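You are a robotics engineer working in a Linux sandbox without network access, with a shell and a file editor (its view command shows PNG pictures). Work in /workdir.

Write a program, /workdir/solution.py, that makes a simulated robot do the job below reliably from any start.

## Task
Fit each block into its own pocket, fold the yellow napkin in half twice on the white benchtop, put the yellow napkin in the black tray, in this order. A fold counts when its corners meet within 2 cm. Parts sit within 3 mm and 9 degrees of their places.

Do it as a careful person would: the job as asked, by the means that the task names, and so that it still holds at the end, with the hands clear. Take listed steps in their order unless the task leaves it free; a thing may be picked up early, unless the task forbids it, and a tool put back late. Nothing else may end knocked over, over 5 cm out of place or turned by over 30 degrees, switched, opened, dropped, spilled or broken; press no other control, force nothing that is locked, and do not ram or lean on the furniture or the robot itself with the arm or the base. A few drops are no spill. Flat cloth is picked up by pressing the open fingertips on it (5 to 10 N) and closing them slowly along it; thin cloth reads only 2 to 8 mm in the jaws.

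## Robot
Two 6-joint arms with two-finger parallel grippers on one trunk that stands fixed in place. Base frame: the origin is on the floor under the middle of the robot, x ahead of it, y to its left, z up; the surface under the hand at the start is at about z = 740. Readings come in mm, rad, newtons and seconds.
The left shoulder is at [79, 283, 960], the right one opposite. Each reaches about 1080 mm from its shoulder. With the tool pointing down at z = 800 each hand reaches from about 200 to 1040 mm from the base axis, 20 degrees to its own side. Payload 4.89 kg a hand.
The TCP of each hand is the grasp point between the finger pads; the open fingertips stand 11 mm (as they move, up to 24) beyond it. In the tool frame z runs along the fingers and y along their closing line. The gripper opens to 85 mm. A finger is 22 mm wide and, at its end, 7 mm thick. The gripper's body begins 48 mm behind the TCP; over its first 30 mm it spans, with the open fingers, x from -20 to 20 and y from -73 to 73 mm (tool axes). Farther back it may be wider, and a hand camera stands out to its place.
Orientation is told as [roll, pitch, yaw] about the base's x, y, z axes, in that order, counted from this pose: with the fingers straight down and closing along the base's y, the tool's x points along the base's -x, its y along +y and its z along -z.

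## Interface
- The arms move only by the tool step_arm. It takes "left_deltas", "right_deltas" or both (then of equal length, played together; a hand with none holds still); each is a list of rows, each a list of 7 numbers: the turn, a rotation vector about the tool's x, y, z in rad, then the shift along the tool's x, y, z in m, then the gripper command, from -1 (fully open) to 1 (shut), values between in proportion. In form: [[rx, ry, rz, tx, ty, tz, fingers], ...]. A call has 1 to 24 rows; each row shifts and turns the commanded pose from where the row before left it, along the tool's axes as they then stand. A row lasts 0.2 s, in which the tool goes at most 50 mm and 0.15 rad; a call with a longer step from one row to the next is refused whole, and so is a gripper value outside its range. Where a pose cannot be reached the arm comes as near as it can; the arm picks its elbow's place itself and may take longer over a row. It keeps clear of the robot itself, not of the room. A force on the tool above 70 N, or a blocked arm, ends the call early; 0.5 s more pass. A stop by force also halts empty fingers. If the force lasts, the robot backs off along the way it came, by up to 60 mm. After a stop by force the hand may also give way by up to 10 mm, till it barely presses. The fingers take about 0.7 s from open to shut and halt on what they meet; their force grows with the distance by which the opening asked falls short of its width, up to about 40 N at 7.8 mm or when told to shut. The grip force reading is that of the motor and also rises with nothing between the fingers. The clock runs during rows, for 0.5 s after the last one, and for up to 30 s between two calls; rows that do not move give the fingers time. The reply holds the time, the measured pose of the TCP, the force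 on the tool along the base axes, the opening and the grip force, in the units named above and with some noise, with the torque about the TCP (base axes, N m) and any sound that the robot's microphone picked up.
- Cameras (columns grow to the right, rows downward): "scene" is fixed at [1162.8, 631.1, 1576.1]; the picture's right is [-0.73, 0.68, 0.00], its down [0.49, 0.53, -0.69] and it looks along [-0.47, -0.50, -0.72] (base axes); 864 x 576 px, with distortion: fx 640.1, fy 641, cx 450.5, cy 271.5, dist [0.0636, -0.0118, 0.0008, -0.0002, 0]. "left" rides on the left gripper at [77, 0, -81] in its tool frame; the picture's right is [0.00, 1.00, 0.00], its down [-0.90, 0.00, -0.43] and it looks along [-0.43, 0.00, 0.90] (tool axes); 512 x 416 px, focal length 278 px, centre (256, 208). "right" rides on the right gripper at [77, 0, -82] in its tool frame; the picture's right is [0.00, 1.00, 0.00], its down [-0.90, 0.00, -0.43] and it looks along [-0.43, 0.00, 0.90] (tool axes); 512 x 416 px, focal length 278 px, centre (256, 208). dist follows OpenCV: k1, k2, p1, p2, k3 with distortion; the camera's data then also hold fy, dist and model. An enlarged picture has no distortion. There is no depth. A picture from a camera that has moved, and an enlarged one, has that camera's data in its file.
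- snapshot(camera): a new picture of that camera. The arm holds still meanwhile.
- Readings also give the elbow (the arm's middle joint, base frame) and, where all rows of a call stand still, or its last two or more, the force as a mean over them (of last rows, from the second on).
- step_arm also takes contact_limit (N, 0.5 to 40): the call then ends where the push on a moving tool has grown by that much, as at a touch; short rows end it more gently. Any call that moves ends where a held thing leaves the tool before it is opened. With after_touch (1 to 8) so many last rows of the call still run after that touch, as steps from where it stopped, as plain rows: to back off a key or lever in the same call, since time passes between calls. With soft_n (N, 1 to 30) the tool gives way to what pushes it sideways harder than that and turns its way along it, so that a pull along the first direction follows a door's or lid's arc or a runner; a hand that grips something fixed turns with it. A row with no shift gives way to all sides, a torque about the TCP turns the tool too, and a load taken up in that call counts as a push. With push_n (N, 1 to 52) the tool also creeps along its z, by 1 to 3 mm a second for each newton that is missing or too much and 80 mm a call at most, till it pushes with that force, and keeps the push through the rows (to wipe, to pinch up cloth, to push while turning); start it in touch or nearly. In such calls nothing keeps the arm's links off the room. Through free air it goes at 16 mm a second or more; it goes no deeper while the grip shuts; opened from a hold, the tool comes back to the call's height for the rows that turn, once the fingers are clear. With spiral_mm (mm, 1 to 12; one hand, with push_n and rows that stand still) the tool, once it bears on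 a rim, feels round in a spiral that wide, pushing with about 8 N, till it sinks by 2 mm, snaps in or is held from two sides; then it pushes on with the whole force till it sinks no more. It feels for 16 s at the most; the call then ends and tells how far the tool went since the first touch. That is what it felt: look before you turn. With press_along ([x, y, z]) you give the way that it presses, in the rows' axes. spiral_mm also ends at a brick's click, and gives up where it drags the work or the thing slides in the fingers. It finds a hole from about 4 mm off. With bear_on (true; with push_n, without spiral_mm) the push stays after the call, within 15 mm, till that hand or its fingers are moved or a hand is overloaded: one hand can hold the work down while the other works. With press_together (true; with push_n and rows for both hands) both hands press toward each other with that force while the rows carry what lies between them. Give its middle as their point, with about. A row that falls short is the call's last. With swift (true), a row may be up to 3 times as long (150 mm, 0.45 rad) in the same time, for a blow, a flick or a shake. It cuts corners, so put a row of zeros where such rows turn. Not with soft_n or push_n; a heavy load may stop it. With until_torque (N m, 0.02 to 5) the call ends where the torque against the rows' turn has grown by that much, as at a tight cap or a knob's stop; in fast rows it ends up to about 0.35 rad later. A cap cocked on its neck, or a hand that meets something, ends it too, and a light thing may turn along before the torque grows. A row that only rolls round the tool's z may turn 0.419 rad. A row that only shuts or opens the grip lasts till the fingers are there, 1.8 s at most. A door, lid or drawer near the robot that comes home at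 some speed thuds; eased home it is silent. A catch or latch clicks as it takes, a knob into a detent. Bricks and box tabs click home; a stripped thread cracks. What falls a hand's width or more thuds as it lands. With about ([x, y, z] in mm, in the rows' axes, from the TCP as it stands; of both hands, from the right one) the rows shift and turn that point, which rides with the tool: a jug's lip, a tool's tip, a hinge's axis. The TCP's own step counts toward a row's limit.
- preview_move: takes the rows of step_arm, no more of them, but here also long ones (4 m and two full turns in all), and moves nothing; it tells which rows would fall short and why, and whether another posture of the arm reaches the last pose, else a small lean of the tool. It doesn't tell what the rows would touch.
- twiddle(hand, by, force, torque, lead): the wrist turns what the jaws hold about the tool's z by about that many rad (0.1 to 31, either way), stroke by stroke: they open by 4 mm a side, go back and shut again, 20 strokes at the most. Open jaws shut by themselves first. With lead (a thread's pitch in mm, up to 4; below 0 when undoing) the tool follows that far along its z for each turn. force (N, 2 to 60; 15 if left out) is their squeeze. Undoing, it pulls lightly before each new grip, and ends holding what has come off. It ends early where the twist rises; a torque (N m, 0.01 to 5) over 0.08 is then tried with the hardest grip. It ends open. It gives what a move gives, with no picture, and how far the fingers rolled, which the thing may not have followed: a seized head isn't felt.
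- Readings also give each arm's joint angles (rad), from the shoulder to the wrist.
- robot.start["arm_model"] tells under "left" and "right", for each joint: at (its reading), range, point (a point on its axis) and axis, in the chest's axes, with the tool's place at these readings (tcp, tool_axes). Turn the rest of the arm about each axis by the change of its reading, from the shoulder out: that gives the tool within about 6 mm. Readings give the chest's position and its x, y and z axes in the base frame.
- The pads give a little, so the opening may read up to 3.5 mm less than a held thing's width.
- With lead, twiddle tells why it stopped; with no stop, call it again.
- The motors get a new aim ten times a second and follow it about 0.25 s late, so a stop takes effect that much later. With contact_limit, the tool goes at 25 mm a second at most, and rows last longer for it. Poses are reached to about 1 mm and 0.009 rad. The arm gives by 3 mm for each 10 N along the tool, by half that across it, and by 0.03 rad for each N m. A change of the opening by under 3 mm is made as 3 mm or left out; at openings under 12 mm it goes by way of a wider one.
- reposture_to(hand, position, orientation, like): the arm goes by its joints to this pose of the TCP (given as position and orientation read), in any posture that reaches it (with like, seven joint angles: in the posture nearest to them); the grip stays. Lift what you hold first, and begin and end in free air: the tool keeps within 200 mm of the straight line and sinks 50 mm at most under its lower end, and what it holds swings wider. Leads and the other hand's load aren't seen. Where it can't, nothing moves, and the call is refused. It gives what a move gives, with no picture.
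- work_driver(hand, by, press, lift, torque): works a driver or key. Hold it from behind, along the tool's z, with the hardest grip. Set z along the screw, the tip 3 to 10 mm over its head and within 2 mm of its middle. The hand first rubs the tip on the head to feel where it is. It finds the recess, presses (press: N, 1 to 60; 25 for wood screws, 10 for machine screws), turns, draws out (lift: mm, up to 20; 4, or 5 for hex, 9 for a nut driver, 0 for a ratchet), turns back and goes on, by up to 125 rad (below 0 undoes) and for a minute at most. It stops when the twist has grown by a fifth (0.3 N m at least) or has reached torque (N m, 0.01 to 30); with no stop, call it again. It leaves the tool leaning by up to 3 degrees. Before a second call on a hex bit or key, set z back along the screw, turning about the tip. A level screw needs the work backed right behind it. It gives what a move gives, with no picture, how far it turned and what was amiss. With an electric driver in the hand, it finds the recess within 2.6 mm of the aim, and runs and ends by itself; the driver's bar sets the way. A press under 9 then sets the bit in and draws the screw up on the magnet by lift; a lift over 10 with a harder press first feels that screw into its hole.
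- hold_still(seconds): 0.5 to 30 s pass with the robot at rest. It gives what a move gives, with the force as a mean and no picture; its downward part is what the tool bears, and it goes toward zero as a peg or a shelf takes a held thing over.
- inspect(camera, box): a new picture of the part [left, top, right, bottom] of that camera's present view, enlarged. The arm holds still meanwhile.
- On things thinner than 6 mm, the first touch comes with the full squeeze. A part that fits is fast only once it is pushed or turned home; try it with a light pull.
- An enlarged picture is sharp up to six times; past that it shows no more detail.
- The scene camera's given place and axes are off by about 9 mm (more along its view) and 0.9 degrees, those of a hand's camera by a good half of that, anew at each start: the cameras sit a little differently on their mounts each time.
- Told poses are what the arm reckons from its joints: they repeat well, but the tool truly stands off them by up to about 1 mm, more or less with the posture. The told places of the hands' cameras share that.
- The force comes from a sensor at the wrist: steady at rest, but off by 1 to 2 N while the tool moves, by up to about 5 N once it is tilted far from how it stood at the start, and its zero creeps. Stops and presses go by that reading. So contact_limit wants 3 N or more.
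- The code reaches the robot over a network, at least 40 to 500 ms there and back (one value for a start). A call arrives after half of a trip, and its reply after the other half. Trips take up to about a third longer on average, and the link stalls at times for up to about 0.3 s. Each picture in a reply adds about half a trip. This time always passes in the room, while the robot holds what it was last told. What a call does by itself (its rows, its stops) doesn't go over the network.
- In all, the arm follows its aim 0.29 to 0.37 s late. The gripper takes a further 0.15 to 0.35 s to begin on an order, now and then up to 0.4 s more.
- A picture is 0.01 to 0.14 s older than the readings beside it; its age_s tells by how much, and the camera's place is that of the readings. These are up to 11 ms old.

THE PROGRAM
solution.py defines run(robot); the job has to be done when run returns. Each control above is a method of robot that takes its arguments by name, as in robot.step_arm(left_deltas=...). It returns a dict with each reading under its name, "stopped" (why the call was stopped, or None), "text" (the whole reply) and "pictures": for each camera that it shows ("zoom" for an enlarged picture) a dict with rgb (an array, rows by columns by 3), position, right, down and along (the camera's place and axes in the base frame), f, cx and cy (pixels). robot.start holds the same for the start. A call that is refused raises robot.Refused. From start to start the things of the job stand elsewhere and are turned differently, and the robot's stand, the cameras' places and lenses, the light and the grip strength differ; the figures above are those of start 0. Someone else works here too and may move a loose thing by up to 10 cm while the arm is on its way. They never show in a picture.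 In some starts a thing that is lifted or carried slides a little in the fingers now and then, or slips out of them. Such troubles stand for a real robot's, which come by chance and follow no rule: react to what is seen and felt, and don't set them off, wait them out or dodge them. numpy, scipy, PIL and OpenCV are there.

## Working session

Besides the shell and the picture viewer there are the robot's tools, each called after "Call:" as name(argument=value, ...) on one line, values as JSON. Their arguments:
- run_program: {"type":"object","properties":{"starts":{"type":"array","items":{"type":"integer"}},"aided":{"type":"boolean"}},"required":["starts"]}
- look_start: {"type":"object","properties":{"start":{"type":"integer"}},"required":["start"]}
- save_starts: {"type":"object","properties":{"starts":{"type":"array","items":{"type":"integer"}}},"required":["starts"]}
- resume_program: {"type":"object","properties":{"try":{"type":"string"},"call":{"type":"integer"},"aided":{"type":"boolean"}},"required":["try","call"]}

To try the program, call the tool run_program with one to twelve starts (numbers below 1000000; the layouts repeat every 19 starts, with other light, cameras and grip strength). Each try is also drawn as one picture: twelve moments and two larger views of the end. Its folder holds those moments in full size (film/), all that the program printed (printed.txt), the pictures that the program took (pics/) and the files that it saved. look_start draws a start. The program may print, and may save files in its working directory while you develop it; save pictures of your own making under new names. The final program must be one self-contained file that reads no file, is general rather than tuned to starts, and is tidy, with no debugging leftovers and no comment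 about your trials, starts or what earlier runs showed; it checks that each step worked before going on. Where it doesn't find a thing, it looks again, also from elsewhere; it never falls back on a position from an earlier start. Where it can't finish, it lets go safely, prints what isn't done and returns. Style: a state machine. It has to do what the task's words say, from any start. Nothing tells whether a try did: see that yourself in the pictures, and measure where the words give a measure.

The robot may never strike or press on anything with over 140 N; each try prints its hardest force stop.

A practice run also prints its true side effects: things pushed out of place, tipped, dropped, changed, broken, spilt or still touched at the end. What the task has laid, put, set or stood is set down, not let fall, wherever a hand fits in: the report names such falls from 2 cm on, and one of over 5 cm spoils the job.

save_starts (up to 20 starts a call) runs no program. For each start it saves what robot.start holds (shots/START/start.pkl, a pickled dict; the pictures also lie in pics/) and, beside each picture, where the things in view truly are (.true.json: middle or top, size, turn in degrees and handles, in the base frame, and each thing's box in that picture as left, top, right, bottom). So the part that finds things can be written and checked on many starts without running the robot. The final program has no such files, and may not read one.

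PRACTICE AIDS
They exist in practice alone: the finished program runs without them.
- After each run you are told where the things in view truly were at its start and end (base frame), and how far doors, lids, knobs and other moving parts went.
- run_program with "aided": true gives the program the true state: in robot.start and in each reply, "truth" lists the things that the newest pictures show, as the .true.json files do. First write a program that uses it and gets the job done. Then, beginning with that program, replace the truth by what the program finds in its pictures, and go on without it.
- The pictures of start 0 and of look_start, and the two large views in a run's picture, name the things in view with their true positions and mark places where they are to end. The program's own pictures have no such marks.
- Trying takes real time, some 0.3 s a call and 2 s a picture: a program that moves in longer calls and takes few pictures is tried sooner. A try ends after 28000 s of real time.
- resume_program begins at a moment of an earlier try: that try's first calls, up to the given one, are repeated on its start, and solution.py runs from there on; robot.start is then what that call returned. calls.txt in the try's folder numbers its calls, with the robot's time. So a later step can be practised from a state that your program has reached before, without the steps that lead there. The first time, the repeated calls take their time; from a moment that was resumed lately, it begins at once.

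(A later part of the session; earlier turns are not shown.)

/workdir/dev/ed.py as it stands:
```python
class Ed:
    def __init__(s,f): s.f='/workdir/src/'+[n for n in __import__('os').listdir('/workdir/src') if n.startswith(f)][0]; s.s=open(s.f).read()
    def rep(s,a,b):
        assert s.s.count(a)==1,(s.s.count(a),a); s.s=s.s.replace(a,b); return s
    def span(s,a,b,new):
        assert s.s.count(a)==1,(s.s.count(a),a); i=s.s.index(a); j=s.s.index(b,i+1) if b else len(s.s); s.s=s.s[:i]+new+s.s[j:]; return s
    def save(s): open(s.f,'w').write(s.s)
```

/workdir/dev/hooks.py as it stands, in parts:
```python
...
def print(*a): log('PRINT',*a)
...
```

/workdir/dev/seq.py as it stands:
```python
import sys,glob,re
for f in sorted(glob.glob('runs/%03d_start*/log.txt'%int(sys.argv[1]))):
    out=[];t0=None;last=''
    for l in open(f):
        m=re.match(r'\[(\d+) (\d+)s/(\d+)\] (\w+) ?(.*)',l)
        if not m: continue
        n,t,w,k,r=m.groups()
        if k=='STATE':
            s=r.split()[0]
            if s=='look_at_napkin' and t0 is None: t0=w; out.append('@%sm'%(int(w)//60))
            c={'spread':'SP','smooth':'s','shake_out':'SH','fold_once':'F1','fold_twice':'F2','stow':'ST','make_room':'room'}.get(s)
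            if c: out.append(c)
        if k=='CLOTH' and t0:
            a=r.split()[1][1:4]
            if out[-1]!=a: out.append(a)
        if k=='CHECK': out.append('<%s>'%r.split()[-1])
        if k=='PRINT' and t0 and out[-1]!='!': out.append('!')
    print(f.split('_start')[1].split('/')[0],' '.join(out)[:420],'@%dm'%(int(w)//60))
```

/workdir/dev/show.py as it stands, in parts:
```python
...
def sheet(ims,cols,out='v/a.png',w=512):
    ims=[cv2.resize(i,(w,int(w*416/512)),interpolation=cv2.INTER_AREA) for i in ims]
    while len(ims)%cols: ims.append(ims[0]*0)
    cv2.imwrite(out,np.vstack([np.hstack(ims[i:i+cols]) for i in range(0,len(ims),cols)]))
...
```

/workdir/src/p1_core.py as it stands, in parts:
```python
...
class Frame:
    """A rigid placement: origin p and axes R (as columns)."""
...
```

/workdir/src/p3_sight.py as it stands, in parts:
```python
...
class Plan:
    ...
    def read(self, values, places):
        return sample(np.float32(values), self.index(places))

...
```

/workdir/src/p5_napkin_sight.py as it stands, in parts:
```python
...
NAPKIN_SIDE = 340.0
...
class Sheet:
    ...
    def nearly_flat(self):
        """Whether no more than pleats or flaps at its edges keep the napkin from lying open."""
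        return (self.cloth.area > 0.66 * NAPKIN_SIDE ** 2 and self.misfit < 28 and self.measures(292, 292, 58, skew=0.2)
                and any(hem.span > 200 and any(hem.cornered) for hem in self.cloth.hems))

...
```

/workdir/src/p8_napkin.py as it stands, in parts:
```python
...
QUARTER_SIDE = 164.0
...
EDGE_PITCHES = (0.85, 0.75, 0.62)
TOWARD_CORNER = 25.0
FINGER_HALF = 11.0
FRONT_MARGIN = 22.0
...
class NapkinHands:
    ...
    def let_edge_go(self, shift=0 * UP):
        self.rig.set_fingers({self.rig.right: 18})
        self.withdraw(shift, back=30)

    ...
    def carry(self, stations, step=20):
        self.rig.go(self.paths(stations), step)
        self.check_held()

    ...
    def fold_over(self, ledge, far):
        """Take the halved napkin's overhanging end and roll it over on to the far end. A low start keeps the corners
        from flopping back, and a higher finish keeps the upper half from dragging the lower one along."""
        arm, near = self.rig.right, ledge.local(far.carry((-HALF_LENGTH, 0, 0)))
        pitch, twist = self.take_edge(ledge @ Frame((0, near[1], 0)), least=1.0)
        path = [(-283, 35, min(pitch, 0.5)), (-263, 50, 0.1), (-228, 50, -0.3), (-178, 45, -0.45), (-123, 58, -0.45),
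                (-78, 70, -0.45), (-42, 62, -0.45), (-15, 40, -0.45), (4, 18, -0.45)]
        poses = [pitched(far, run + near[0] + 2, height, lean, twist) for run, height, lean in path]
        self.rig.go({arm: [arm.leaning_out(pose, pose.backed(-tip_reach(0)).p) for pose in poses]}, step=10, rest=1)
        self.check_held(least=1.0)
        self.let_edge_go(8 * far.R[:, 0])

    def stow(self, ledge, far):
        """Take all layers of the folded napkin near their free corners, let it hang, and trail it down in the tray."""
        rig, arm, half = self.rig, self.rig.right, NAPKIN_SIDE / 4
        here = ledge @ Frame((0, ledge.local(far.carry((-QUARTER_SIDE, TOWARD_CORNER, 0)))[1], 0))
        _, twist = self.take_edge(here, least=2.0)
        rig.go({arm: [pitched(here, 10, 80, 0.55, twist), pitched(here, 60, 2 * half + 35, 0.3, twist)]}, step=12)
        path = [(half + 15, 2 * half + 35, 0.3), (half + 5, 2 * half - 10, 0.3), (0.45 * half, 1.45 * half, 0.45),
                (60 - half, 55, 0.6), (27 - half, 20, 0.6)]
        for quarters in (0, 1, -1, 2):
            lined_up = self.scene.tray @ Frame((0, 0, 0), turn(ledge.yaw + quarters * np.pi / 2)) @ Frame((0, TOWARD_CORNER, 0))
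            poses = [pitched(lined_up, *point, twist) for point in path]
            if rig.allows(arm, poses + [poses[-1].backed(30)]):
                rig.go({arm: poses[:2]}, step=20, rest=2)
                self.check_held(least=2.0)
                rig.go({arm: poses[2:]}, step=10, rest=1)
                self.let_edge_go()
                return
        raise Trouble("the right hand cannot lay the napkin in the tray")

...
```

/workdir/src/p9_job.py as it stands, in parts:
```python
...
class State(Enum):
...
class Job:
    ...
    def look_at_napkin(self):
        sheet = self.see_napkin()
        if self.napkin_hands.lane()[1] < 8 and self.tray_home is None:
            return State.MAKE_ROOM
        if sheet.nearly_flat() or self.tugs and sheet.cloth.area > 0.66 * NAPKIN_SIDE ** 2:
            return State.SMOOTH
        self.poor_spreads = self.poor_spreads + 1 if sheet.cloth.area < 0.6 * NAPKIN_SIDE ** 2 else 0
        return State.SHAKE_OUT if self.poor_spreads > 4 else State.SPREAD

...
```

```bash
cd /workdir && for s in 77 86 94; do tac runs/081_start$s/log.txt | sed -n '/STATE check_tray/,/STATE stow/p' | tac | grep -E "NAP|FACES|r p" | cut -c1-130 | sed -n '1p;4,7p'; done; grep -n "Pickup" -B1 -A14 /tmp/src_ctx11/p8_napkin.py | sed -n 1,75p; python3 dev/sh.py 6 270 81_77,81_86,81_94 s_stow,s_check_t
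```

```text
[352 682s/1248]   step_arm 18  r p[380.4, -539.5, 1050.5] a[0.004, 0.002, 0.002] f[-0.7, -0.9, 0.3] t-0.07 w75.9
[359 699s/1269]   step_arm 17  r p[419.7, 92.0, 784.0] a[1.581, -0.0, -0.855] f[0.1, -1.1, -0.9] t0.08 w52.1
[360 701s/1276]   step_arm 8  r p[400.3, 92.7, 769.5] a[1.581, -0.0, -0.855] f[0.7, -0.8, -0.1] t-0.06 w3.1
[360 701s/1276] FACES right 3.1 pitch 0.86
[362 706s/1299]   step_arm 19  r p[470.6, 92.2, 968.3] a[1.573, -0.002, -0.299] f[0.2, -0.3, -0.5] t0.00 w2.8
[581 1304s/2517]   step_arm 18  r p[379.9, -539.7, 1049.5] a[0.002, -0.0, 0.0] f[0.4, 0.0, 0.6] t0.16 w76.3
[588 1324s/2534]   step_arm 17  r p[421.2, 110.2, 781.7] a[1.585, -0.0, -0.848] f[-1.0, -0.1, 2.2] t-0.19 w52.3
[589 1326s/2541]   step_arm 8  r p[401.7, 110.1, 767.4] a[1.585, -0.0, -0.848] f[-0.3, -0.0, 2.6] t-0.30 w3.1
[589 1326s/2541] FACES right 3.1 pitch 0.85
[591 1332s/2566]   step_arm 19  r p[472.0, 110.5, 967.9] a[1.573, -0.002, -0.298] f[0.4, 0.1, 0.8] t-0.07 w3.1
[493 1054s/1919]   step_arm 16  r p[380.5, -539.2, 1050.9] a[-0.003, 0.005, -0.002] f[0.4, 0.0, -0.1] t0.03 w75.7
[500 1072s/1937]   step_arm 17  r p[468.8, 0.3, 782.4] a[1.585, 0.005, -0.853] f[0.1, -0.6, -2.7] t0.30 w52.9
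[501 1075s/1945]   step_arm 8  r p[449.4, 0.3, 767.9] a[1.585, 0.005, -0.853] f[0.8, -0.4, -2.5] t0.22 w2.7
[501 1075s/1945] FACES right 2.7 pitch 0.85
[503 1080s/1967]   step_arm 19  r p[520.2, -0.9, 967.9] a[1.576, -0.005, -0.298] f[0.5, -0.1, -1.9] t0.06 w2.7
26-Grasp = namedtuple("Grasp", "cost places line holds opening")
27:Pickup = namedtuple("Pickup", "place axes at_corner")
28-
29-
30-def tips_at(place, height, yaw, pitch, opening=0.0):
31-    """The pose with the fingertips' lower edge at a height over a place on the bench."""
32-    tip = at_height(place, BENCH_Z + height + FINGER_HALF * abs(np.sin(pitch)))
33-    return tool_pose(tip, yaw, pitch).backed(tip_reach(opening))
34-
35-
36-def pitched(way, pitch, twist=0.0):
37-    """The axes of a hand that points down and along a way, with one finger over the other unless it is twisted."""
38-    return turn(heading(way), -pitch) @ turn(np.pi / 2 + twist) @ FINGERS_DOWN
39-
40-
41-def lower_pad_at(place, axes, opening):
--
451-            if self.can_take_edge(self.rig.right, np.array([x + 12 * at_corner, y + NAPKIN_SIDE / 4 * at_corner]), axes):
452:                return Pickup(np.array([x, y]), axes, at_corner)
453-        raise Trouble("the right hand cannot get under the folded napkin's edge")
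454-
455-    def fold_over(self, sheet, pickup):
456-        """Take the halved napkin's overhanging end by its faces, draw the napkin back till its far end is within reach, and lay one end on the other."""
457-        rig, arm = self.rig, self.rig.right
458-        (near, outward), (far, way) = sheet.end((-1, 0)), sheet.end((1, 0))
459-        along = unit(far - near)
460-        self.take_edge(arm, far - HALF_LENGTH * along, turn(heading(-outward)) @ pickup.axes)
461-        self.check_held(least=1.0)
462-        pitch = arm.pose.lean
463-
464-        def pose_at(way, run, height, lean):
465-            end = Frame(at_height(far, BENCH_Z), turn(heading(way)))
466-            return end @ Frame((run, 0, height), turn(0, pitch - lean) @ pickup.axes).backed(tip_reach(0))
```

View /workdir/v/a.png

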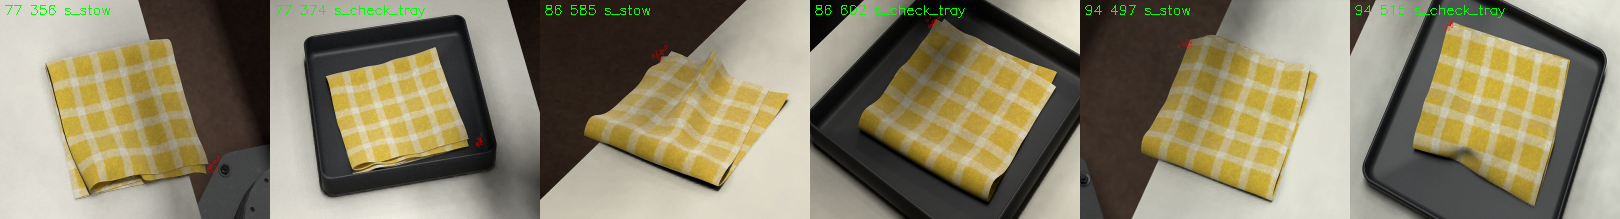

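```bash
cd /workdir && python3 - <<'E'
exec(open('dev/ed.py').read())
e=Ed('p8')
e.rep("TOWARD_CORNER = 25.0\n","")
e.rep('''        """Take all layers of the folded napkin near their free corners, let it hang, and trail it down in the tray."""''','''        """Take all layers of the folded napkin at their overhanging hems, let it hang, and trail it down in the tray."""''')
e.rep("far.carry((-QUARTER_SIDE, TOWARD_CORNER, 0))","far.carry((-QUARTER_SIDE, 0, 0))")
e.rep(" @ Frame((0, TOWARD_CORNER, 0))","")
e.save()
E
sed -n '/STATE fold_twice/,/STATE slide_to/p' runs/085_start15/log.txt | grep -E "NAP|FAR|r p" | cut -c1-150; for r in 082 083; do sed -n '/STATE fold_twice/,$p' runs/${r}_start15/log.txt | grep -E "NAP (fold|check_q)|FAR|ENDS|r p.*w[123]\." | cut -c1-150 | head -12; done;  python3 dev/sh.py 2 700 85_15 s_check_q,check_q
```

```text
[18 793s/56]   step_arm 15  r p[379.9, -539.7, 1050.2] a[0.0, -0.0, 0.002] f[-1.1, -0.8, -0.1] t-0.05 w75.5
[21 798s/61] NAP fold_twice [[884, -140, 741], [884, -135, 749], [556, -134, 749], [554, -126, 738]] open 0.5 top 752.0
[22 798s/62] FAR [884.16, -218.8] over 21.74 yaw -0.02
[24 804s/65]   preview_move 24  r p[380.2, -539.6, 1050.1] a[0.0, -0.0, 0.002] f[0.2, -0.2, -0.2] t-0.02 w75.5 every row is in reach
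[25 808s/69]   step_arm 16  r p[541.6, -211.5, 866.4] a[1.572, 0.002, -0.85] f[1.0, 0.7, 0.6] t-0.00 w75.5
[26 812s/75]   step_arm 19  r p[586.1, -210.4, 787.3] a[1.571, 0.002, -0.85] f[1.0, -0.5, -0.1] t-0.04 w75.5
[27 815s/82]   step_arm 11  r p[555.7, -210.6, 767.9] a[1.572, 0.002, -0.85] f[1.1, -0.1, 0.3] t-0.03 w1.9
[29 821s/105]   step_arm 24  r p[742.1, -216.2, 817.2] a[1.546, -0.001, 0.449] f[-0.6, -0.1, -0.2] t0.08 w1.9
[30 825s/120]   step_arm 18  r p[873.7, -219.3, 781.4] a[1.548, -0.019, 0.251] f[-0.1, -0.4, 0.4] t-0.02 w1.9
[31 827s/125]   step_arm 2  r p[873.7, -219.3, 781.4] a[1.548, -0.019, 0.251] f[-0.2, -0.4, 0.3] t0.03 w18.1
[32 829s/129]   step_arm 7  r p[871.0, -225.0, 910.4] a[1.548, -0.019, 0.25] f[-0.1, -0.2, -0.9] t-0.03 w18.1
[33 833s/132]   step_arm 17  r p[379.5, -538.5, 1049.3] a[0.0, 0.004, 0.002] f[-0.8, -0.7, -0.2] t-0.02 w18.1
[36 838s/136] NAP check_quarter [[884, -140, 741], [885, -134, 741], [897, -145, 741], [896, -138, 745]] open 0.26 top 757.0
[21 799s/59] NAP fold_twice [[886, -140, 741], [885, -135, 748], [560, -144, 749], [558, -138, 750]] open 0.48 top 755.0
[23 804s/63] ENDS [561.08, -217.86] [885.6, -218.05] [-1.0, -0.04] [1.0, -0.0]
[26 815s/76]   step_arm 8  r p[555.2, -217.0, 767.0] a[1.606, 0.002, -0.852] f[1.0, 0.0, 0.2] t-0.08 w1.9
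[28 818s/86]   step_arm 9  r p[598.2, -216.3, 814.0] a[1.567, -0.007, -0.098] f[0.0, -0.2, 0.0] t0.03 w1.9
[30 821s/97]   step_arm 12  r p[696.3, -214.8, 801.2] a[1.574, 0.002, 0.45] f[-0.8, -0.4, 0.0] t0.13 w1.9
[32 824s/110]   step_arm 10  r p[776.3, -216.1, 791.7] a[1.566, 0.004, 0.45] f[-0.6, -0.5, 0.0] t0.07 w1.9
[34 827s/123]   step_arm 11  r p[867.8, -216.1, 779.0] a[1.574, -0.014, 0.3] f[-1.1, -0.6, -0.2] t0.07 w1.9
[41 840s/140] NAP check_quarter [[913, -141, 741], [914, -136, 747], [882, -147, 743], [880, -140, 746]] open 0.28 top 754.0
[21 799s/64] NAP fold_twice [[882, -139, 741], [882, -134, 748], [563, -135, 750], [561, -129, 751]] open 0.48 top 753.0
[23 804s/69] ENDS [557.93, -208.29] [883.2, -217.37] [-1.0, 0.05] [1.0, 0.01]
[26 815s/86]   step_arm 8  r p[554.2, -207.0, 768.3] a[1.524, -0.002, -0.846] f[1.0, -0.1, -0.0] t-0.06 w1.9
[28 821s/112]   step_arm 24  r p[745.4, -211.7, 819.1] a[1.543, -0.0, 0.447] f[-0.7, -0.3, -0.3] t0.09 w1.9
[29 822s/114]   step_arm 1  r p[745.4, -211.6, 819.2] a[1.543, -0.0, 0.445] f[-0.6, -0.2, -0.1] t0.10 w1.9
[31 824s/123]   step_arm 6  r p[790.8, -212.4, 831.2] a[1.543, -0.003, 0.457] f[-0.5, -0.4, -0.3] t0.06 w1.9
[33 826s/131]   step_arm 5  r p[825.4, -214.2, 823.9] a[1.543, -0.003, 0.396] f[-0.9, -0.2, 0.1] t0.12 w1.9
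[35 828s/143]   step_arm 8  r p[860.8, -214.3, 781.5] a[1.545, -0.016, 0.3] f[-0.4, -0.7, -0.2] t0.01 w1.9
[42 841s/165] NAP check_quarter [[883, -139, 741], [883, -133, 744], [876, -144, 744], [874, -137, 747]] open 0.25 top 756.0
```

View /workdir/v/a.png

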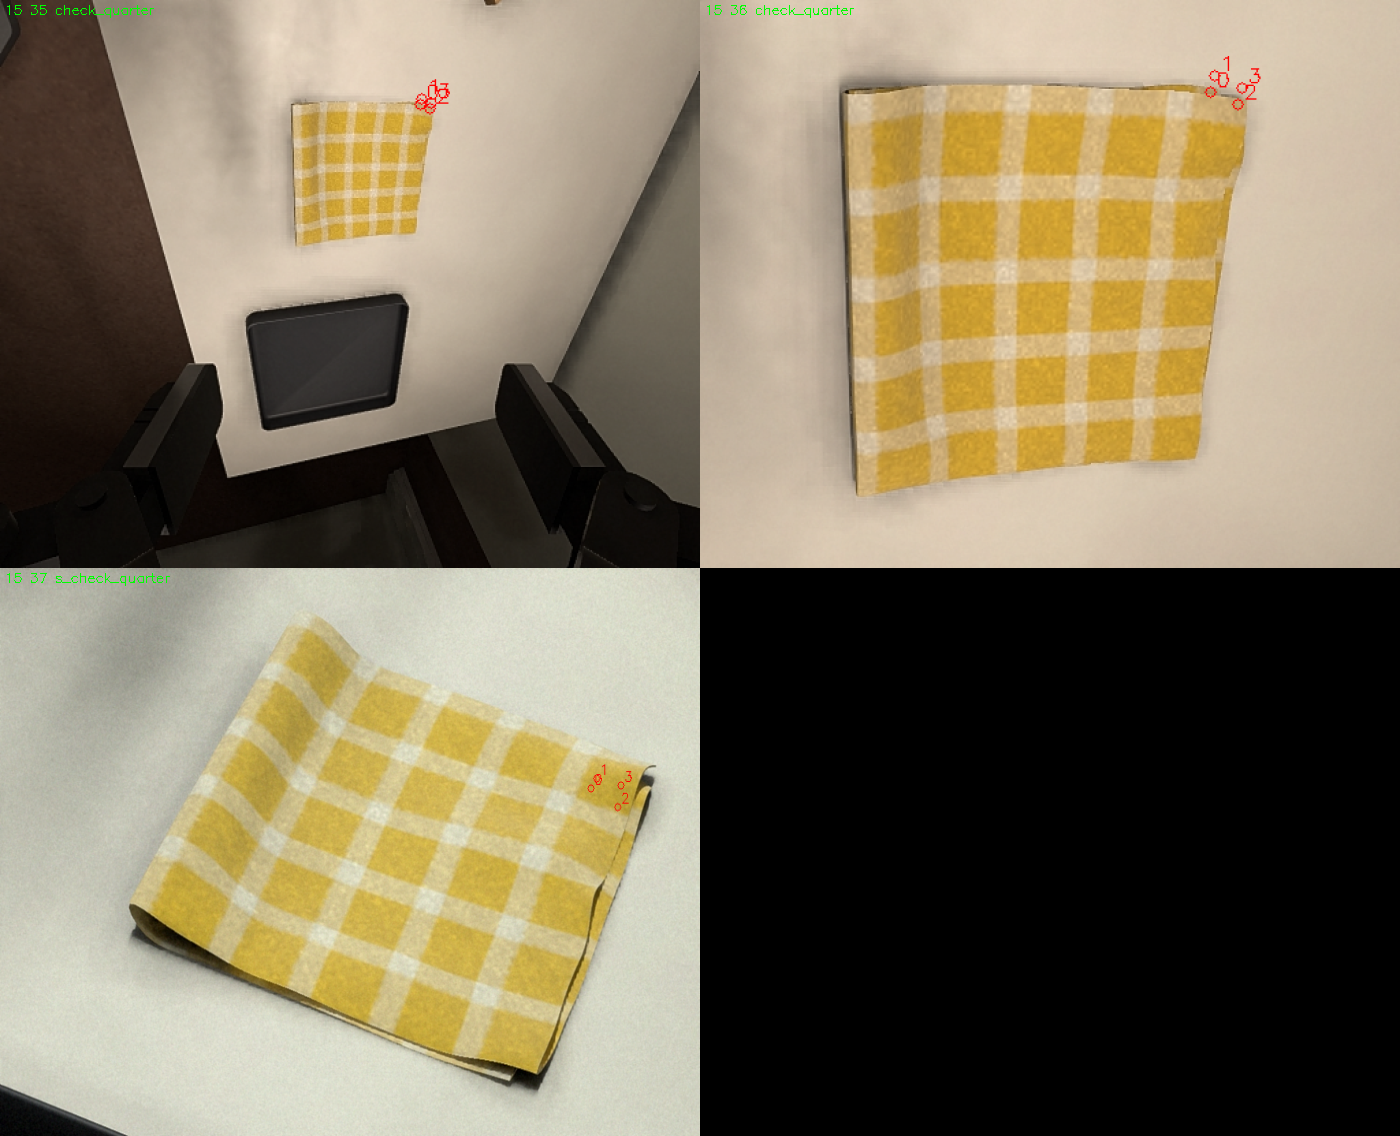

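```bash
cd /workdir && python3 - <<'E'
exec(open('dev/ed.py').read())
e=Ed('p8')
e.rep("(-15, 40, -0.45), (4, 18, -0.45)]","(-18, 40, -0.45), (-2, 18, -0.45)]")
e.rep("self.let_edge_go(8 * far.R[:, 0])","self.let_edge_go(5 * far.R[:, 0])")
e.save()
E
python3 dev/seq.py 081 | cut -c1-900
```

```text
76 @16m .26 room .26 SP .79 s .8 s .81 s .79 s .79 s .79 s SP .77 s .79 s .8 s SP .76 s .86 s .87 s .9 s SP .73 s .89 s .94 s F1 .48 <1> F2 .46 .24 <373> SH .23 SP .4 SP .36 SP .74 SP .78 s .86 s .86 s SP ! .86 SP .75 s .75 s ! @55m
77 @7m .25 SP .5 SP .78 s .93 s .95 s F1 .48 <5> F2 .46 .23 <0> ST .23 .24 <0> ! @23m
78 @6m .27 room .27 SP .25 SP .34 SP .74 s .73 s .73 s SP .8 s .92 s .93 s .94 s .94 s F1 .48 <11> F2 .46 .23 <634> SH .38 SP .54 SP .81 s .85 s .87 s .89 s .9 s .91 s .96 s F1 .48 <16> F2 .47 F2 .45 SP .4 SP .73 s .84 s .91 s .93 s F1 .48 <32> ! @55m
81 @5m .27 SP .29 SP .33 SP .48 SP .72 s .74 s .75 s .85 s .86 s .86 s .88 s .89 s .89 s SP .42 SH .29 SP .36 SP .64 SP .79 s .92 s .92 s .93 s F1 .46 <10> SP .81 s .85 s .92 s .93 s .94 s F1 .48 <6> F2 .46 ! .46 <10> F2 .44 SP .48 SP .43 SP .46 ! @55m
82 @5m .24 room .24 SP .53 SP .56 SP .69 s .69 s .71 s .71 s SP .52 SP .66 SP .61 SP .69 SP .83 s .89 s .94 s F1 .48 <13> F2 .46 F2 .45 SP .34 SP .57 SP .78 s .9 s .94 s .94 s .94 s .94 s F1 .47 <10> F2 .46 .23 <539> SH .38 SP .65 SP .84 s .9 s .89 s .9 s F1 .48 <14> F2 .46 .23 <350> ! @61m
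83 @5m .25 room .25 SP .76 s .79 s .81 s .89 s .9 s .91 s .91 s .95 s F1 .48 <9> F2 .46 SP .47 SP .4 SP .39 SP .37 SH .41 SP .44 SP .68 SP .79 s .89 s .9 s .92 s .94 s .96 s F1 .48 <9> F2 .46 F2 .44 SP .36 SP .48 SP .38 SP .8 s .92 s .94 s .95 s .97 s F1 .48 <8> F2 .46 F2 .44 ! @56m
84 @5m .26 SP .34 SP .55 SP .76 s .81 s .84 s SP .78 s .9 s .9 s .92 s .95 s F1 .48 <8> F2 .46 .3 <206> SH .38 SP .57 SP .72 s .85 s .9 s .9 s .9 s .9 s SP .8 s .87 s .86 s SP .78 s .87 s .91 s .94 s F1 .48 <10> F2 .46 .23 <469> SH .32 SP .34 SP .28 ! @56m
86 @6m .27 room .27 SP .63 SP .64 SP .66 SP .67 s .67 s .66 s SP .66 s .66 s .66 SP .79 s .79 s .77 s .77 s SP .78 s .87 s .9 s .92 s .93 s F1 .47 <9> F2 .46 .23 <2> ST .23 .24 <0> ! @44m
87 @6m .25 SP .41 SP .71 s .71 s .71 s .72 s SP ! .68 s .73 s .74 s .75 s .77 s SP .81 s .91 s .93 s F1 .47 <9> F2 .45 .23 <564> SH .33 SP .45 SP .38 SP .51 SP .8 s .85 s .92 s .94 s .94 s .94 s F1 .48 <6> F2 .46 .23 <691> SH .29 SP .27 SP .3 SP .75 s .73 s .76 s .77 s .76 s .79 s .79 s ! @60m
89 @5m .27 room .27 SP ! .27 SP .52 SP .81 s .81 s SP .68 s .75 s .76 s .78 s SP .74 s .76 s .77 s .78 s SP .81 s .77 s .76 s SP .29 SP .32 SH .24 SP .34 SP .47 SP .66 SP .73 s .81 s .88 s .93 s .95 s F1 .48 <9> F2 .47 ! .47 <14> F2 .46 SP .38 ! @55m
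92 @6m .28 SP .22 SP .34 SP ! .34 SP ! .34 SH .25 SP .26 SP .29 SP .33 SP .49 SH .23 SP .42 SP ! .25 SP .31 SP .49 SH .28 SP .64 SP .7 SP .52 SP .76 s .76 s .77 s SP .62 ! @55m
94 @5m .25 SP .35 SP .72 SP .84 SP .72 s .84 s .85 s .87 s .87 s .88 s .88 s SP .76 s .84 s .86 s .93 s F1 .48 <8> F2 .46 .23 <0> ST .23 .22 <0> ! @34m
```

```bash
cd /workdir && python3 - <<'E'
exec(open('dev/ed.py').read())
e=Ed('p9')
e.rep('''        if sheet.nearly_flat() or self.tugs and sheet.cloth.area > 0.66 * NAPKIN_SIDE ** 2:
            return State.SMOOTH
        self.poor_spreads = self.poor_spreads + 1 if sheet.cloth.area < 0.6 * NAPKIN_SIDE ** 2 else 0
''','''        open_share = sheet.cloth.area / NAPKIN_SIDE ** 2
        yielding = open_share > min(0.745 + 0.028 * len(self.tugs), 0.86)
        if yielding if self.tugs else sheet.nearly_flat():
            return State.SMOOTH
        self.poor_spreads = self.poor_spreads + 1 if open_share < 0.6 else 0
''')
e.save()
E
awk 'length>120{n++} END{print n}' src/p*.py; python3 - <<'E'
import re,ast
s=''.join(open(f).read() for f in sorted(__import__('glob').glob('/workdir/src/p*.py')))
t=ast.parse(s)
names=set()
for n in ast.walk(t):
    if isinstance(n,(ast.FunctionDef,ast.ClassDef)): names.add(n.name)
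    if isinstance(n,ast.Assign):
        for x in n.targets:
            for y in ast.walk(x):
                if isinstance(y,ast.Name) and y.id.isupper(): names.add(y.id)
                if isinstance(y,ast.Attribute): names.add(y.attr)
print([n for n in names if len(re.findall(r'\b'+n+r'\b',s))<2])
E
cat src/p2_parts.py src/p4_grips.py src/p7_blocks.py
```

```text
47
['make_room', 'check_quarter', 'choose_block', 'survey', 'fold_once', 'stage_block', 'take_block', 'check_half', 'turn_half', 'slide_to_edge', 'look_at_napkin', 'check_tray', 'fill', 'fold_twice', '__matmul__']
# ---------------------------------------------------------------- the blocks and their board

BLOCK_HEIGHT = 42.0
BLOCK_CHAMFER = 1.3
BOARD_HALF = 84.0
BOARD_HEIGHT = 20.0
POCKET_PITCH = 56.0
POCKET_DEPTH = 13.0
POCKET_PLAY = 0.75


def ring(a, b, corners, phase=0.0):
    t = phase + np.arange(corners) * 2 * np.pi / corners
    return np.column_stack([a * np.cos(t), b * np.sin(t)])


def quad(bottom, top, half_height):
    return np.array([[bottom, -half_height], [top, half_height], [-top, half_height], [-bottom, -half_height]],
                    float)


def grown(polygon, by):
    normals = -left_of(unit(np.roll(polygon, -1, 0) - polygon))
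    before = np.roll(normals, 1, 0)
    return polygon + by * (normals + before) / (1 + (normals * before).sum(1))[:, None]


def prism(polygon, low, high):
    return np.vstack([at_height(polygon, low), at_height(polygon, high)])


class Shape:
    """A block: its section, its pocket's cell, how many ways it fits, the closing lines (degrees) along
    which the jaws square it up, those along which they only hold it, and its hue (degrees) and least
    saturation. Its frame is at mid-height."""

    def __init__(self, name, section, cell, ways, lines, spare_lines, colour):
        self.name, self.section, self.ways, self.colour = name, section, ways, colour
        self.cell = POCKET_PITCH * np.array(cell, float)
        self.lines = [(np.radians(line + flip), line in lines) for line in (*lines, *spare_lines) for flip in (0, 180)]
        self.rim = grown(section, POCKET_PLAY) + self.cell
        end = BLOCK_HEIGHT / 2
        self.corners = np.vstack([prism(section, BLOCK_CHAMFER - end, end - BLOCK_CHAMFER),
                                  prism(grown(section, -BLOCK_CHAMFER), -end, end)])

    def seat(self, board, way=0):
        """The block's frame in its pocket; the board's frame is at the middle of its top."""
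        return board @ Frame(at_height(self.cell, BLOCK_HEIGHT / 2 - POCKET_DEPTH),
                             turn(2 * np.pi * way / self.ways))

    def rests(self):
        """The block's frames at rest on a level at z = 0: standing, then lying on each kind of side."""
        frames = [Frame(UP * BLOCK_HEIGHT / 2)]
        count = len(self.section)
        for k in range(count // self.ways):
            a, b = self.section[k], self.section[(k + 1) % count]
            along = unit(b - a)
            if a @ along < 0 < b @ along:
                inward = left_of(along)
                frames.append(Frame(-UP * (a @ inward), [[*along, 0], [0, 0, -1], [*inward, 0]]))
        return frames


SHAPES = [
    Shape("oblong", quad(19, 19, 9), (0, 0), 2, (0, 90), (), (-95, 0.12)),
    Shape("round", ring(16.5, 16.5, 16), (0, 1), 16, np.arange(11.25, 180, 22.5), (), (125, 0.12)),
    Shape("oval", ring(20, 12, 16), (0, -1), 2, (90,), (0,), (49, 0.25)),
    Shape("half-round", ring(20, 20, 16)[:9] - (0, 9), (1, 0), 1, (90,), (0,), (-25, 0.11)),
    Shape("triangular", ring(21, 21, 3, np.pi / 2), (-1, 0), 3, (30, 90, 150), (), (22, 0.36)),
    Shape("square", quad(14, 14, 14), (-1, 1), 4, (0, 90), (), (2, 0.27)),
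    Shape("hexagonal", ring(18, 18, 6), (1, 1), 6, (30, 90, 150), (), (-137, 0.14)),
    Shape("pentagonal", ring(18, 18, 5, np.pi / 2), (-1, -1), 5, (18, 54, 90, 126, 162), (), (180, 0.13)),
    Shape("trapezoid", quad(19, 9, 11), (1, -1), 1, (90,), (0,), None),
]
BOARD_OUTLINE = quad(BOARD_HALF, BOARD_HALF, BOARD_HALF)
BOARD_CORNERS = prism(BOARD_OUTLINE, -BOARD_HEIGHT, 0)


# ---------------------------------------------------------------- choosing a grip on a block

Grip = namedtuple("Grip", "hold width opening goal cost")
PITCHES = np.radians([0, 10, -10, 20, -20, 30, -26, 38, -31, 45])
LOOK_BACK = 80.0


def surface_points(section, low, high, spacing=5.0):
    """Points on the sides and the top of a prism."""
    edge = np.vstack([np.linspace(a, b, int(length(b - a) / spacing) + 1, endpoint=False)
                      for a, b in zip(section, np.roll(section, -1, 0))])
    middle = section.mean(0)
    rings = int(length(edge - middle).min() / (2 * spacing)) + 1
    top = [at_height(middle + (edge - middle) * k / rings, high) for k in range(rings)]
    return np.vstack(top + [at_height(edge, z) for z in np.linspace(low, high, 4)])


BLOCK_POINTS = {s: surface_points(s.section, -BLOCK_HEIGHT / 2, BLOCK_HEIGHT / 2) for s in SHAPES}
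BOARD_POINTS = surface_points(BOARD_OUTLINE, -BOARD_HEIGHT, 0, 6.0)


def hand_room(pose, opening, points, solid=False):
    """The least distance of the hand from the benchtop and from some points; `solid` counts the gap
    between the fingers as part of the hand."""
    boxes = hand_boxes(opening) + solid * [((-11, 11), (-opening / 2, opening / 2), (-45, tip_reach(opening)))]
    boxes = np.sort(np.array(boxes, float), axis=2)
    middle, half = boxes.mean(2), (boxes[..., 1] - boxes[..., 0]) / 2
    room = (pose.carry(middle)[:, 2] - half @ np.abs(pose.R[2])).min() - BENCH_Z
    near = points[length(points - pose.p) < 190]
    if len(near):
        beyond = np.abs(pose.local(near)[:, None] - middle) - half
        room = min(room, (length(np.maximum(beyond, 0)) + np.minimum(beyond.max(2), 0)).min())
    return room


def jaws_on(shape, line):
    """The point midway between the jaws, and their opening, when they close on a block along a line."""
    across = shape.section @ towards(line)
    along = shape.section @ left_of(towards(line))
    touching = along[(across > across.max() - 0.5) | (across < across.min() + 0.5)]
    middle = towards(line) * (across.max() + across.min()) + left_of(towards(line)) * (touching.max() + touching.min())
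    return middle / 2, float(np.ptp(across))


def upright_holds(shape):
    """Tool frames in a standing block's frame, each with the width held and a cost."""
    holds = []
    for line, squares in shape.lines:
        middle, width = jaws_on(shape, line)
        for pitch in PITCHES:
            depth = 10.0 if abs(pitch) < 0.4 else 8.0
            pads = tool_pose(at_height(middle, BLOCK_HEIGHT / 2 - depth), line - np.pi / 2, pitch)
            holds.append((pads.backed(tip_reach(width) - 10), width, np.degrees(abs(pitch)) + 35 * (not squares)))
    return holds


def raising_holds(shape, block):
    """Holds on a lying block with which it can be stood on its end at -z."""
    holds = []
    for line in heading(np.cross(block.R[2], UP)) + np.array([0, np.pi]):
        middle, width = jaws_on(shape, line)
        for pitch in np.radians([50, 55, 60, 65, -30, -35]):
            for depth in (11.0, 16.0):
                pads = tool_pose(at_height(middle, BLOCK_HEIGHT / 2 - depth), line - np.pi / 2, pitch)
                hold = pads.backed(tip_reach(width) - 10)
                lowest = (block @ hold).carry(box_corners((-11, 11), (0,), (tip_reach(width),)))[:, 2].min()
                lift = max(0.0, block.carry(shape.corners)[:, 2].min() + 1.5 - lowest)
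                if (block @ hold).R[2, 2] < -0.45:
                    holds.append((hold.shifted(lift * block.R[2]), width, abs(np.degrees(pitch) - 55) / 3 + depth))
    return holds


def choose_grip(arm, holds, block, goals, around_block, around_goal):
    """The cheapest hold with which the arm can take a block and set it at one of the goals."""
    best = None
    for hold, width, cost in sorted(holds, key=lambda entry: entry[2]):
        if best and cost >= best.cost:
            break
        pick = block @ hold
        if not arm.reaches(pick, pick.backed(LOOK_BACK), pick.raised(55)):
            continue
        rooms = {opening: min(hand_room(pick.backed(b), opening, around_block) for b in (0, 12, 25))
                 for opening in (width + 18, width + 12, width + 8)}
        opening = max(rooms, key=lambda o: min(rooms[o], 5) + 0.4 * o)
        if rooms[opening] < 0.5:
            continue
        for goal in goals:
            place = goal @ hold
            if not arm.reaches(place, place.raised(45)):
                continue
            swing = abs(arm.angles(place)[0] - arm.angles(pick)[0]) + abs(arm.angles(pick)[0] - arm.angles(arm.pose)[0])
            total = (cost + 3 * swing + 6 * max(0, 5 - rooms[opening]) + (width + 18 - opening)
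                     + max(0, 30 - min(arm.slack(place), arm.slack(pick))) / 2
                     + 15 * max(0, max(abs(arm.posture(p).twist) for p in (pick, place)) - 2.5))
            if best and total >= best.cost:
                continue
            room = min(hand_room(place, width + 7, around_goal), arm.ground_room(place), arm.ground_room(pick))
            total += 4 * max(0, 4 - room)
            if room >= 0.5 and not (best and total >= best.cost):
                best = Grip(hold, width, opening, goal, total)
    return best


# ---------------------------------------------------------------- handling the blocks

CARRY_Z = BENCH_Z + 62 + BLOCK_HEIGHT / 2


class BlockHand:
    """The left hand at work on the blocks. `hold` is the tool's frame in that of the block it holds."""

    def __init__(self, rig, scene):
        self.rig, self.scene, self.arm = rig, scene, rig.left
        self.shape = self.grip = self.hold = None
        self.for_pocket = False

    def seats(self, shape):
        return [shape.seat(self.scene.board, way) for way in range(shape.ways)]

    def grip_for(self, shape, holds, frame, goals):
        """A grip that keeps off the napkin as well, if there is one."""
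        hard = self.scene.obstacles(shape)
        return (choose_grip(self.arm, holds, frame, goals, np.vstack([hard, self.scene.napkin_points()]), hard)
                or choose_grip(self.arm, holds, frame, goals, hard, hard))

    def free_places(self, shape, near):
        """Places on the bench with room all round, the handiest first."""
        front = self.scene.front
        places = Plan((max(front + 70, 400), 20), (max(front + 260, 620), self.scene.board.p[1] + 200), 20.0).places.reshape(-1, 2)
        taken = np.vstack([self.scene.obstacles(shape)[::3], self.scene.napkin_points()[::5]])[:, :2]
        room = length(places[:, None] - taken).min(1)
        order = np.argsort(0.1 * length(places - near[:2]) - np.minimum(room, 110))
        chosen = []
        for place in places[order[room[order] > 45]]:
            if all(length(place - other) > 90 for other in chosen):
                chosen.append(place)
        return chosen[:4]

    def staging_grip(self, shape, frame):
        """A grip with which a block can be stood somewhere from where it can go to its pocket."""
        standing = frame.lean < 0.5
        holds = upright_holds(shape) if standing else raising_holds(shape, frame)
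        for place in self.free_places(shape, frame.p):
            stages = [Frame(at_height(place, BENCH_Z + BLOCK_HEIGHT / 2), turn(yaw)) for yaw in np.radians(np.arange(0, 360, 30))]
            onward = [(self.grip_for(shape, upright_holds(shape), stage, self.seats(shape)), stage) for stage in stages]
            good = [stage for grip, stage in onward if grip]
            grip = good and self.grip_for(shape, holds, frame, good)
            if grip or not standing and (grip := self.grip_for(shape, holds, frame, stages)):
                return grip
        return None

    def plan(self):
        """Choose the next block and its grip. Far pockets come first, while the hand can still lean over the near ones."""
        scene = self.scene
        for shape in sorted(scene.loose, key=lambda s: -length(s.seat(scene.board).p - self.arm.base)):
            frame = scene.loose[shape]
            grip = frame.lean < 0.5 and self.grip_for(shape, upright_holds(shape), frame, self.seats(shape))
            self.for_pocket = bool(grip)
            grip = grip or self.staging_grip(shape, frame)
            if grip:
                self.shape, self.grip = shape, grip
                return
        raise Trouble("no block can be gripped")

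    def take(self):
        """Grip the chosen block and lift it; False if it has been moved in the meantime."""
        rig, scene, arm, shape, grip = self.rig, self.scene, self.arm, self.shape, self.grip
        arm.order = grip.opening
        rig.travel(arm, (scene.loose[shape] @ grip.hold).backed(LOOK_BACK))
        seen = scene.track(shape, 0.55)
        if seen is None:
            return False
        scene.loose[shape] = seen
        pick = seen @ grip.hold
        rig.go({arm: [pick.backed(32)]})
        touched = rig.move({arm: [pick]}, step=5, contact_limit=5)
        again = None if touched else scene.track(shape, 0.3)
        if again is None or length(again.p - seen.p) > 3:
            rig.go({arm: [arm.pose.backed(45)]}, step=20)
            return False
        rig.set_fingers({arm: 0})
        self.hold = self.squared(seen.inverse() @ arm.pose)
        del scene.loose[shape]
        self.check_width()
        rig.go({arm: [arm.pose.raised(max(30.0, CARRY_Z - seen.p[2]))]}, step=(20,), rest=1)
        self.check_hold(*scene.look(self.held().carry(shape.corners * 1.5)))
        return True

    def squared(self, hold):
        """A measured hold, after the closing jaws have centred the block and squared it up."""
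        planned = self.grip.hold
        line = planned.R[:, 1]
        return Frame(hold.p - line * ((hold.p - planned.p) @ line), planned.R)

    def held(self):
        return self.arm.pose @ self.hold.inverse()

    def check_width(self):
        if not -5.0 < self.arm.opening - self.grip.width < 3.0:
            raise Trouble(f"the jaws read {self.arm.opening:.0f} mm on the {self.shape.name} block")

    def check_hold(self, picture, colours):
        """See whether the block has slid in the fingers, and correct the hold if so."""
        self.check_width()
        expected = self.held()
        axes = picture.tool.R
        near = fit_block(picture, self.shape, expected, freedoms((3, 0.5, 3), (0.01, 0.08, 0.02), axes), (4, 2, 1, 0.8), inner=True)
        far = fit_block(picture, self.shape, expected, freedoms((8, 0.5, 8), (0.01, 0.25, 0.05), axes), (12, 8, 5, 3, 1.5, 0.8), inner=True)
        fit = far if far.support > near.support + 0.1 else near
        slid = length(fit.frame.p - expected.p) > 2.0 or length(rotvec_of(fit.frame.R @ expected.R.T)) > 0.07
        if slid and fit.support > 0.55:
            self.hold = fit.frame.inverse() @ self.arm.pose

    def bring_over(self, goal):
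        """Carry the block over everything to above a goal."""
        arm = self.arm
        above = (goal @ self.hold).raised(CARRY_Z - goal.p[2])
        self.rig.go({arm: self.rig.crossing(arm, above, above.p[2])}, step=40, rest=1)
        self.check_width()

    def fit(self):
        """Put the held block into its pocket and let go; False if it will not go in."""
        rig, scene, arm, shape = self.rig, self.scene, self.arm, self.shape
        in_board = scene.board.inverse() @ self.grip.goal
        for _ in range(3):
            self.bring_over(scene.board @ in_board)
            picture, colours = scene.look(np.vstack([scene.board.carry(BOARD_CORNERS), self.held().carry(shape.corners)]))
            self.check_hold(picture, colours)
            if not scene.track_board(picture, {**scene.blocks(), shape: self.held()}):
                scene.find_board()
                continue
            place = scene.board @ in_board @ self.hold
            if not arm.reaches(place, margin=0) or hand_room(place, self.grip.width + 7, scene.obstacles()) < -1:
                return False
            rig.go({arm: [place.raised(POCKET_DEPTH + 22), place.raised(POCKET_DEPTH + 10)]}, step=12)
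            rig.move({arm: [place.raised(-6)]}, step=2.5, contact_limit=4)
            for feeling in (dict(push_n=6), dict(push_n=10, spiral_mm=3)):
                if arm.pose.p[2] - place.p[2] > 4:
                    rig.play({arm: [arm.still()] * 5}, press_along=straight_down(arm.pose), **feeling)
            self.check_width()
            if arm.pose.p[2] - place.p[2] <= 4:
                self.release()
                return True
        return False

    def set_down(self, goal):
        """Stand the held block on the bench."""
        arm, shape = self.arm, self.shape
        self.bring_over(goal)
        self.check_hold(*self.scene.look(self.held().carry(shape.corners * 1.5)))
        place = goal @ self.hold
        self.rig.go({arm: [place.raised(16)]}, step=20)
        self.rig.move({arm: [place.raised(-10)]}, step=4, contact_limit=4)
        self.scene.loose[shape] = goal
        self.release()

    def set_aside(self):
        """Put whatever the hand holds down on a free place, turned as it is."""
        held = self.held()
        low = held.carry(self.shape.corners)[:, 2].min()
        for place in self.free_places(self.shape, held.p) + [held.p]:
            pose = self.arm.pose.shifted(at_height(place[:2] - held.p[:2], BENCH_Z - low))
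            if self.arm.reaches(pose, margin=0):
                self.rig.move({self.arm: self.rig.crossing(self.arm, pose.raised(25), pose.p[2] + 62)}, step=35)
                self.rig.move({self.arm: [pose.raised(-15)]}, step=5, contact_limit=4)
                break
        self.release()

    def release(self):
        arm = self.arm
        self.hold = None
        self.rig.set_fingers({arm: min(FULL_OPENING, max(arm.opening, self.grip.width) + 7)})
        self.rig.go({arm: [arm.pose.raised(25), arm.pose.raised(65)]}, step=(12, 25), rest=1)

    def check_seated(self):
        """Look whether the block that was just let go sits in its pocket."""
        scene, seat = self.scene, self.shape.seat(self.scene.board)
        picture, colours = scene.look(seat.carry(self.shape.corners * 2.2))
        scene.track_board(picture, {**scene.blocks(), self.shape: seat})
        if scene.shows_seated(picture, colours, self.shape):
            scene.seated.add(self.shape)
        return self.shape in scene.seated
```

```bash
cd /workdir && awk 'length>120{print FILENAME":"FNR": "$0}' src/p*.py | sed 's#src/##; s/_[a-z_]*\.py//'
```

```text
p1:288:         return np.vstack([np.c_[pose.carry(HAND_BALLS[:, :3]), HAND_BALLS[:, 3]], np.c_[links, np.repeat((56, 74), (8, 8))]])
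p5:9: TRAY = namedtuple("Solid", "corners")(np.vstack([at_height(TRAY_OUTLINE, TRAY_HEIGHT), at_height(grown(TRAY_OUTLINE, -4), 0)]))
p5:39:     """The x (axis 0) or y (axis 1) at which the white benchtop begins within a plan; None if that edge is not in view."""
p5:193:         return max(np.abs(outside_by(corners, self.outline)).max(), length(self.outline[:, None] - corners).min(0).max() / 1.4)
p5:221:         """Places on a line from rim to rim, and the length of cloth up to each, counted from the middle of a pale stripe."""
p5:282:         slid = np.mean([self.cloth.plaid_drift(self.middle + run * along + np.linspace(62, -62, 4)[:, None] * across, along)
p5:314:         """By how much each edge, and then each diagonal, is shorter than on a flat, square napkin, with places at its ends."""
p5:323:             diagonals.append(Slack((length(other) - length(line)) / np.sqrt(2), np.array([corner + inset, corner + line - inset]), unit(line)))
p6:86:             fit = fit_board(picture, self.board, {}, freedoms((8, 8, 8), (0.015, 0.015, 0.04)), (14, 9, 6, 4, 2.5, 1.5, 1))
p6:122:         return blocks_mask(picture, {s: f for s, f in self.blocks(shape).items() if length(f.p - picture.camera.p) < distance})
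p6:129:         pocket, top = (picture.outline_mask(self.board.carry(at_height(rim, 0))) for rim in (grown(shape.rim, 1.5), BOARD_OUTLINE))
p6:202:         for distance, yaw, ahead in ((430, SIDEWAYS, 50), (500, SIDEWAYS, 90), (470, 0.0, 70), (520, -0.8, 70), (None, 0, 0)):
p6:206:                 cloth = self.spot_napkin(*self.look(box), Plan(rough.middle - reach, rough.middle + reach, 1.25), layers)
p7:26:         places = Plan((max(front + 70, 400), 20), (max(front + 260, 620), self.scene.board.p[1] + 200), 20.0).places.reshape(-1, 2)
p7:41:             stages = [Frame(at_height(place, BENCH_Z + BLOCK_HEIGHT / 2), turn(yaw)) for yaw in np.radians(np.arange(0, 360, 30))]
p7:50:         """Choose the next block and its grip. Far pockets come first, while the hand can still lean over the near ones."""
p7:104:         near = fit_block(picture, self.shape, expected, freedoms((3, 0.5, 3), (0.01, 0.08, 0.02), axes), (4, 2, 1, 0.8), inner=True)
p7:105:         far = fit_block(picture, self.shape, expected, freedoms((8, 0.5, 8), (0.01, 0.25, 0.05), axes), (12, 8, 5, 3, 1.5, 0.8), inner=True)
p7:124:             picture, colours = scene.look(np.vstack([scene.board.carry(BOARD_CORNERS), self.held().carry(shape.corners)]))
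p8:35:     """The pose of a hand that points down and along a frame's x, one finger over the other, with its lower pad's end at a run and a height."""
p8:37:     return origin @ Frame((run + opening / 2 * np.cos(pitch), 0, height + opening / 2 * np.sin(pitch)), axes).backed(tip_reach(opening))
p8:41:     """The opening and the poses with which the lower finger goes under cloth that droops over a ledge, and raises it."""
p8:44:     path = (-45, 90), (-38, 10 - depth), (-26, -depth), (-5 - 12 * (EDGE_PITCHES[0] - pitch), -depth), (-9, -12), (-2, 10)
p8:83:     and away from the rumpled places at which it was last held. The cloth lies to the left of the line from the first place to the second."""
p8:90:     luck = {spot.index: doubt * random.standard_normal() - 60 * any(length(spot.place - place) < 60 for place in rumpled)
p8:190:             path = [(x + drop + run_up - 50, drop + 45, 0), (x + drop + run_up - 50, drop + 10, 0), (x + drop - 60, drop - 60, 0)]
p8:193:         return [end._replace(middle=np.array([x, end.middle[1]]), height=height, tilt=end.tilt * share) for x, height, share in path]
p8:228:         """Press the fingertips on the cloth, and roll each hand till its two fingers bear alike. Gives the options that keep the press."""
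p8:238:                 rolls[arm] = 0.008 * bias + (rolls[arm] if bias * np.sign(rolls[arm]) > 0.8 else 0) if abs(bias) > 0.35 else 0
p8:336:         """Move the hands apart, to some distance at the most, till the cloth between them pulls; gives their distance."""
p8:352:         cloth that can be between the hands. A whole hem should trail on the side on which the napkin lay, or else it ends up curled over."""
p8:363:             choices += [(merit - cost, places, inset, way, run_up, pair.whole) for cost, run_up in ((0, 105), (25, 40))[:1 + (way == TOWARD)]]
p8:365:             end = Station(lane + (way * (NAPKIN_SIDE / 2 - inset - 9) - 9, 0), ACROSS, NAPKIN_SIDE - 2 * PINCH_INSET, inset + 10)
p8:368:             checked = [stations[0]._replace(span=narrow), stations[0], end._replace(span=narrow), end._replace(height=5)]
p8:396:             grasp = self.plan_grasp(places, [station_at(left, right, 99), station_at(left, right)], 0.0, (0, 0.8, -0.8, 1.57, -1.57), ANY_LEAN)
p8:398:                 plans.append((grasp.cost + abs(grasp.holds[puller].pitch) + 3 * (1 - reach) + 2 * backward + 5 * cramped, grasp, puller))
p8:422:         return self.plan_grasp(dict(zip(self.rig.arms, (first, second))), [stations[0], stations[-1]], FOLD_OPENING, (0,), FOLD_LEANS)
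p8:462:         """Slide a folded napkin of some depth, given the frame of its far end, till its near end overhangs a ledge; gives the angle turned."""
p8:486:         """Take all layers of the folded napkin at their overhanging hems, let it hang, and trail it down in the tray."""
p8:521:         return [Station(middle + share * half, ACROSS, 0, height) for share, height in ((1, 470), (1, 430), (-0.6, 70), (-0.9, 40))]
p8:533:             options = self.hold_options(arm, place, ACROSS, stations, SPREAD_OPENING, (0, 0.8, -0.8, 1.57), ANY_LEAN[:5])
p9:34:                  State.CHECK_QUARTER: State.CHECK_QUARTER, State.SLIDE_TO_EDGE: State.CHECK_QUARTER, State.STOW: State.CHECK_QUARTER,
p9:176:         """Draw out the pleats that the spreading has left, and then square the weave. A flap doesn't yield to that: it takes a new spreading."""
p9:180:             same = min(edges + diagonals, key=lambda slack: length(slack.ends.mean(0) - last.ends.mean(0)) - 200 * abs(slack.way @ last.way))
p9:207:                     cost = grasp.cost + 0.2 * abs(wrap(grasp.line - ACROSS)) + 0.05 * weave.lacks[:, int(not on_top)].max()
p9:224:         neat = self.sheet.measures(HALF_LENGTH, QUARTER_SIDE + 1, (11 + patience, 7 + patience), hems) and self.sheet.misfit < 11
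p9:284:         self.stowed = beyond < 5 and cloth.furrows() < 250 and self.sheet.measures(QUARTER_SIDE + 3, QUARTER_SIDE + 3, 18, skew=0.2)
```

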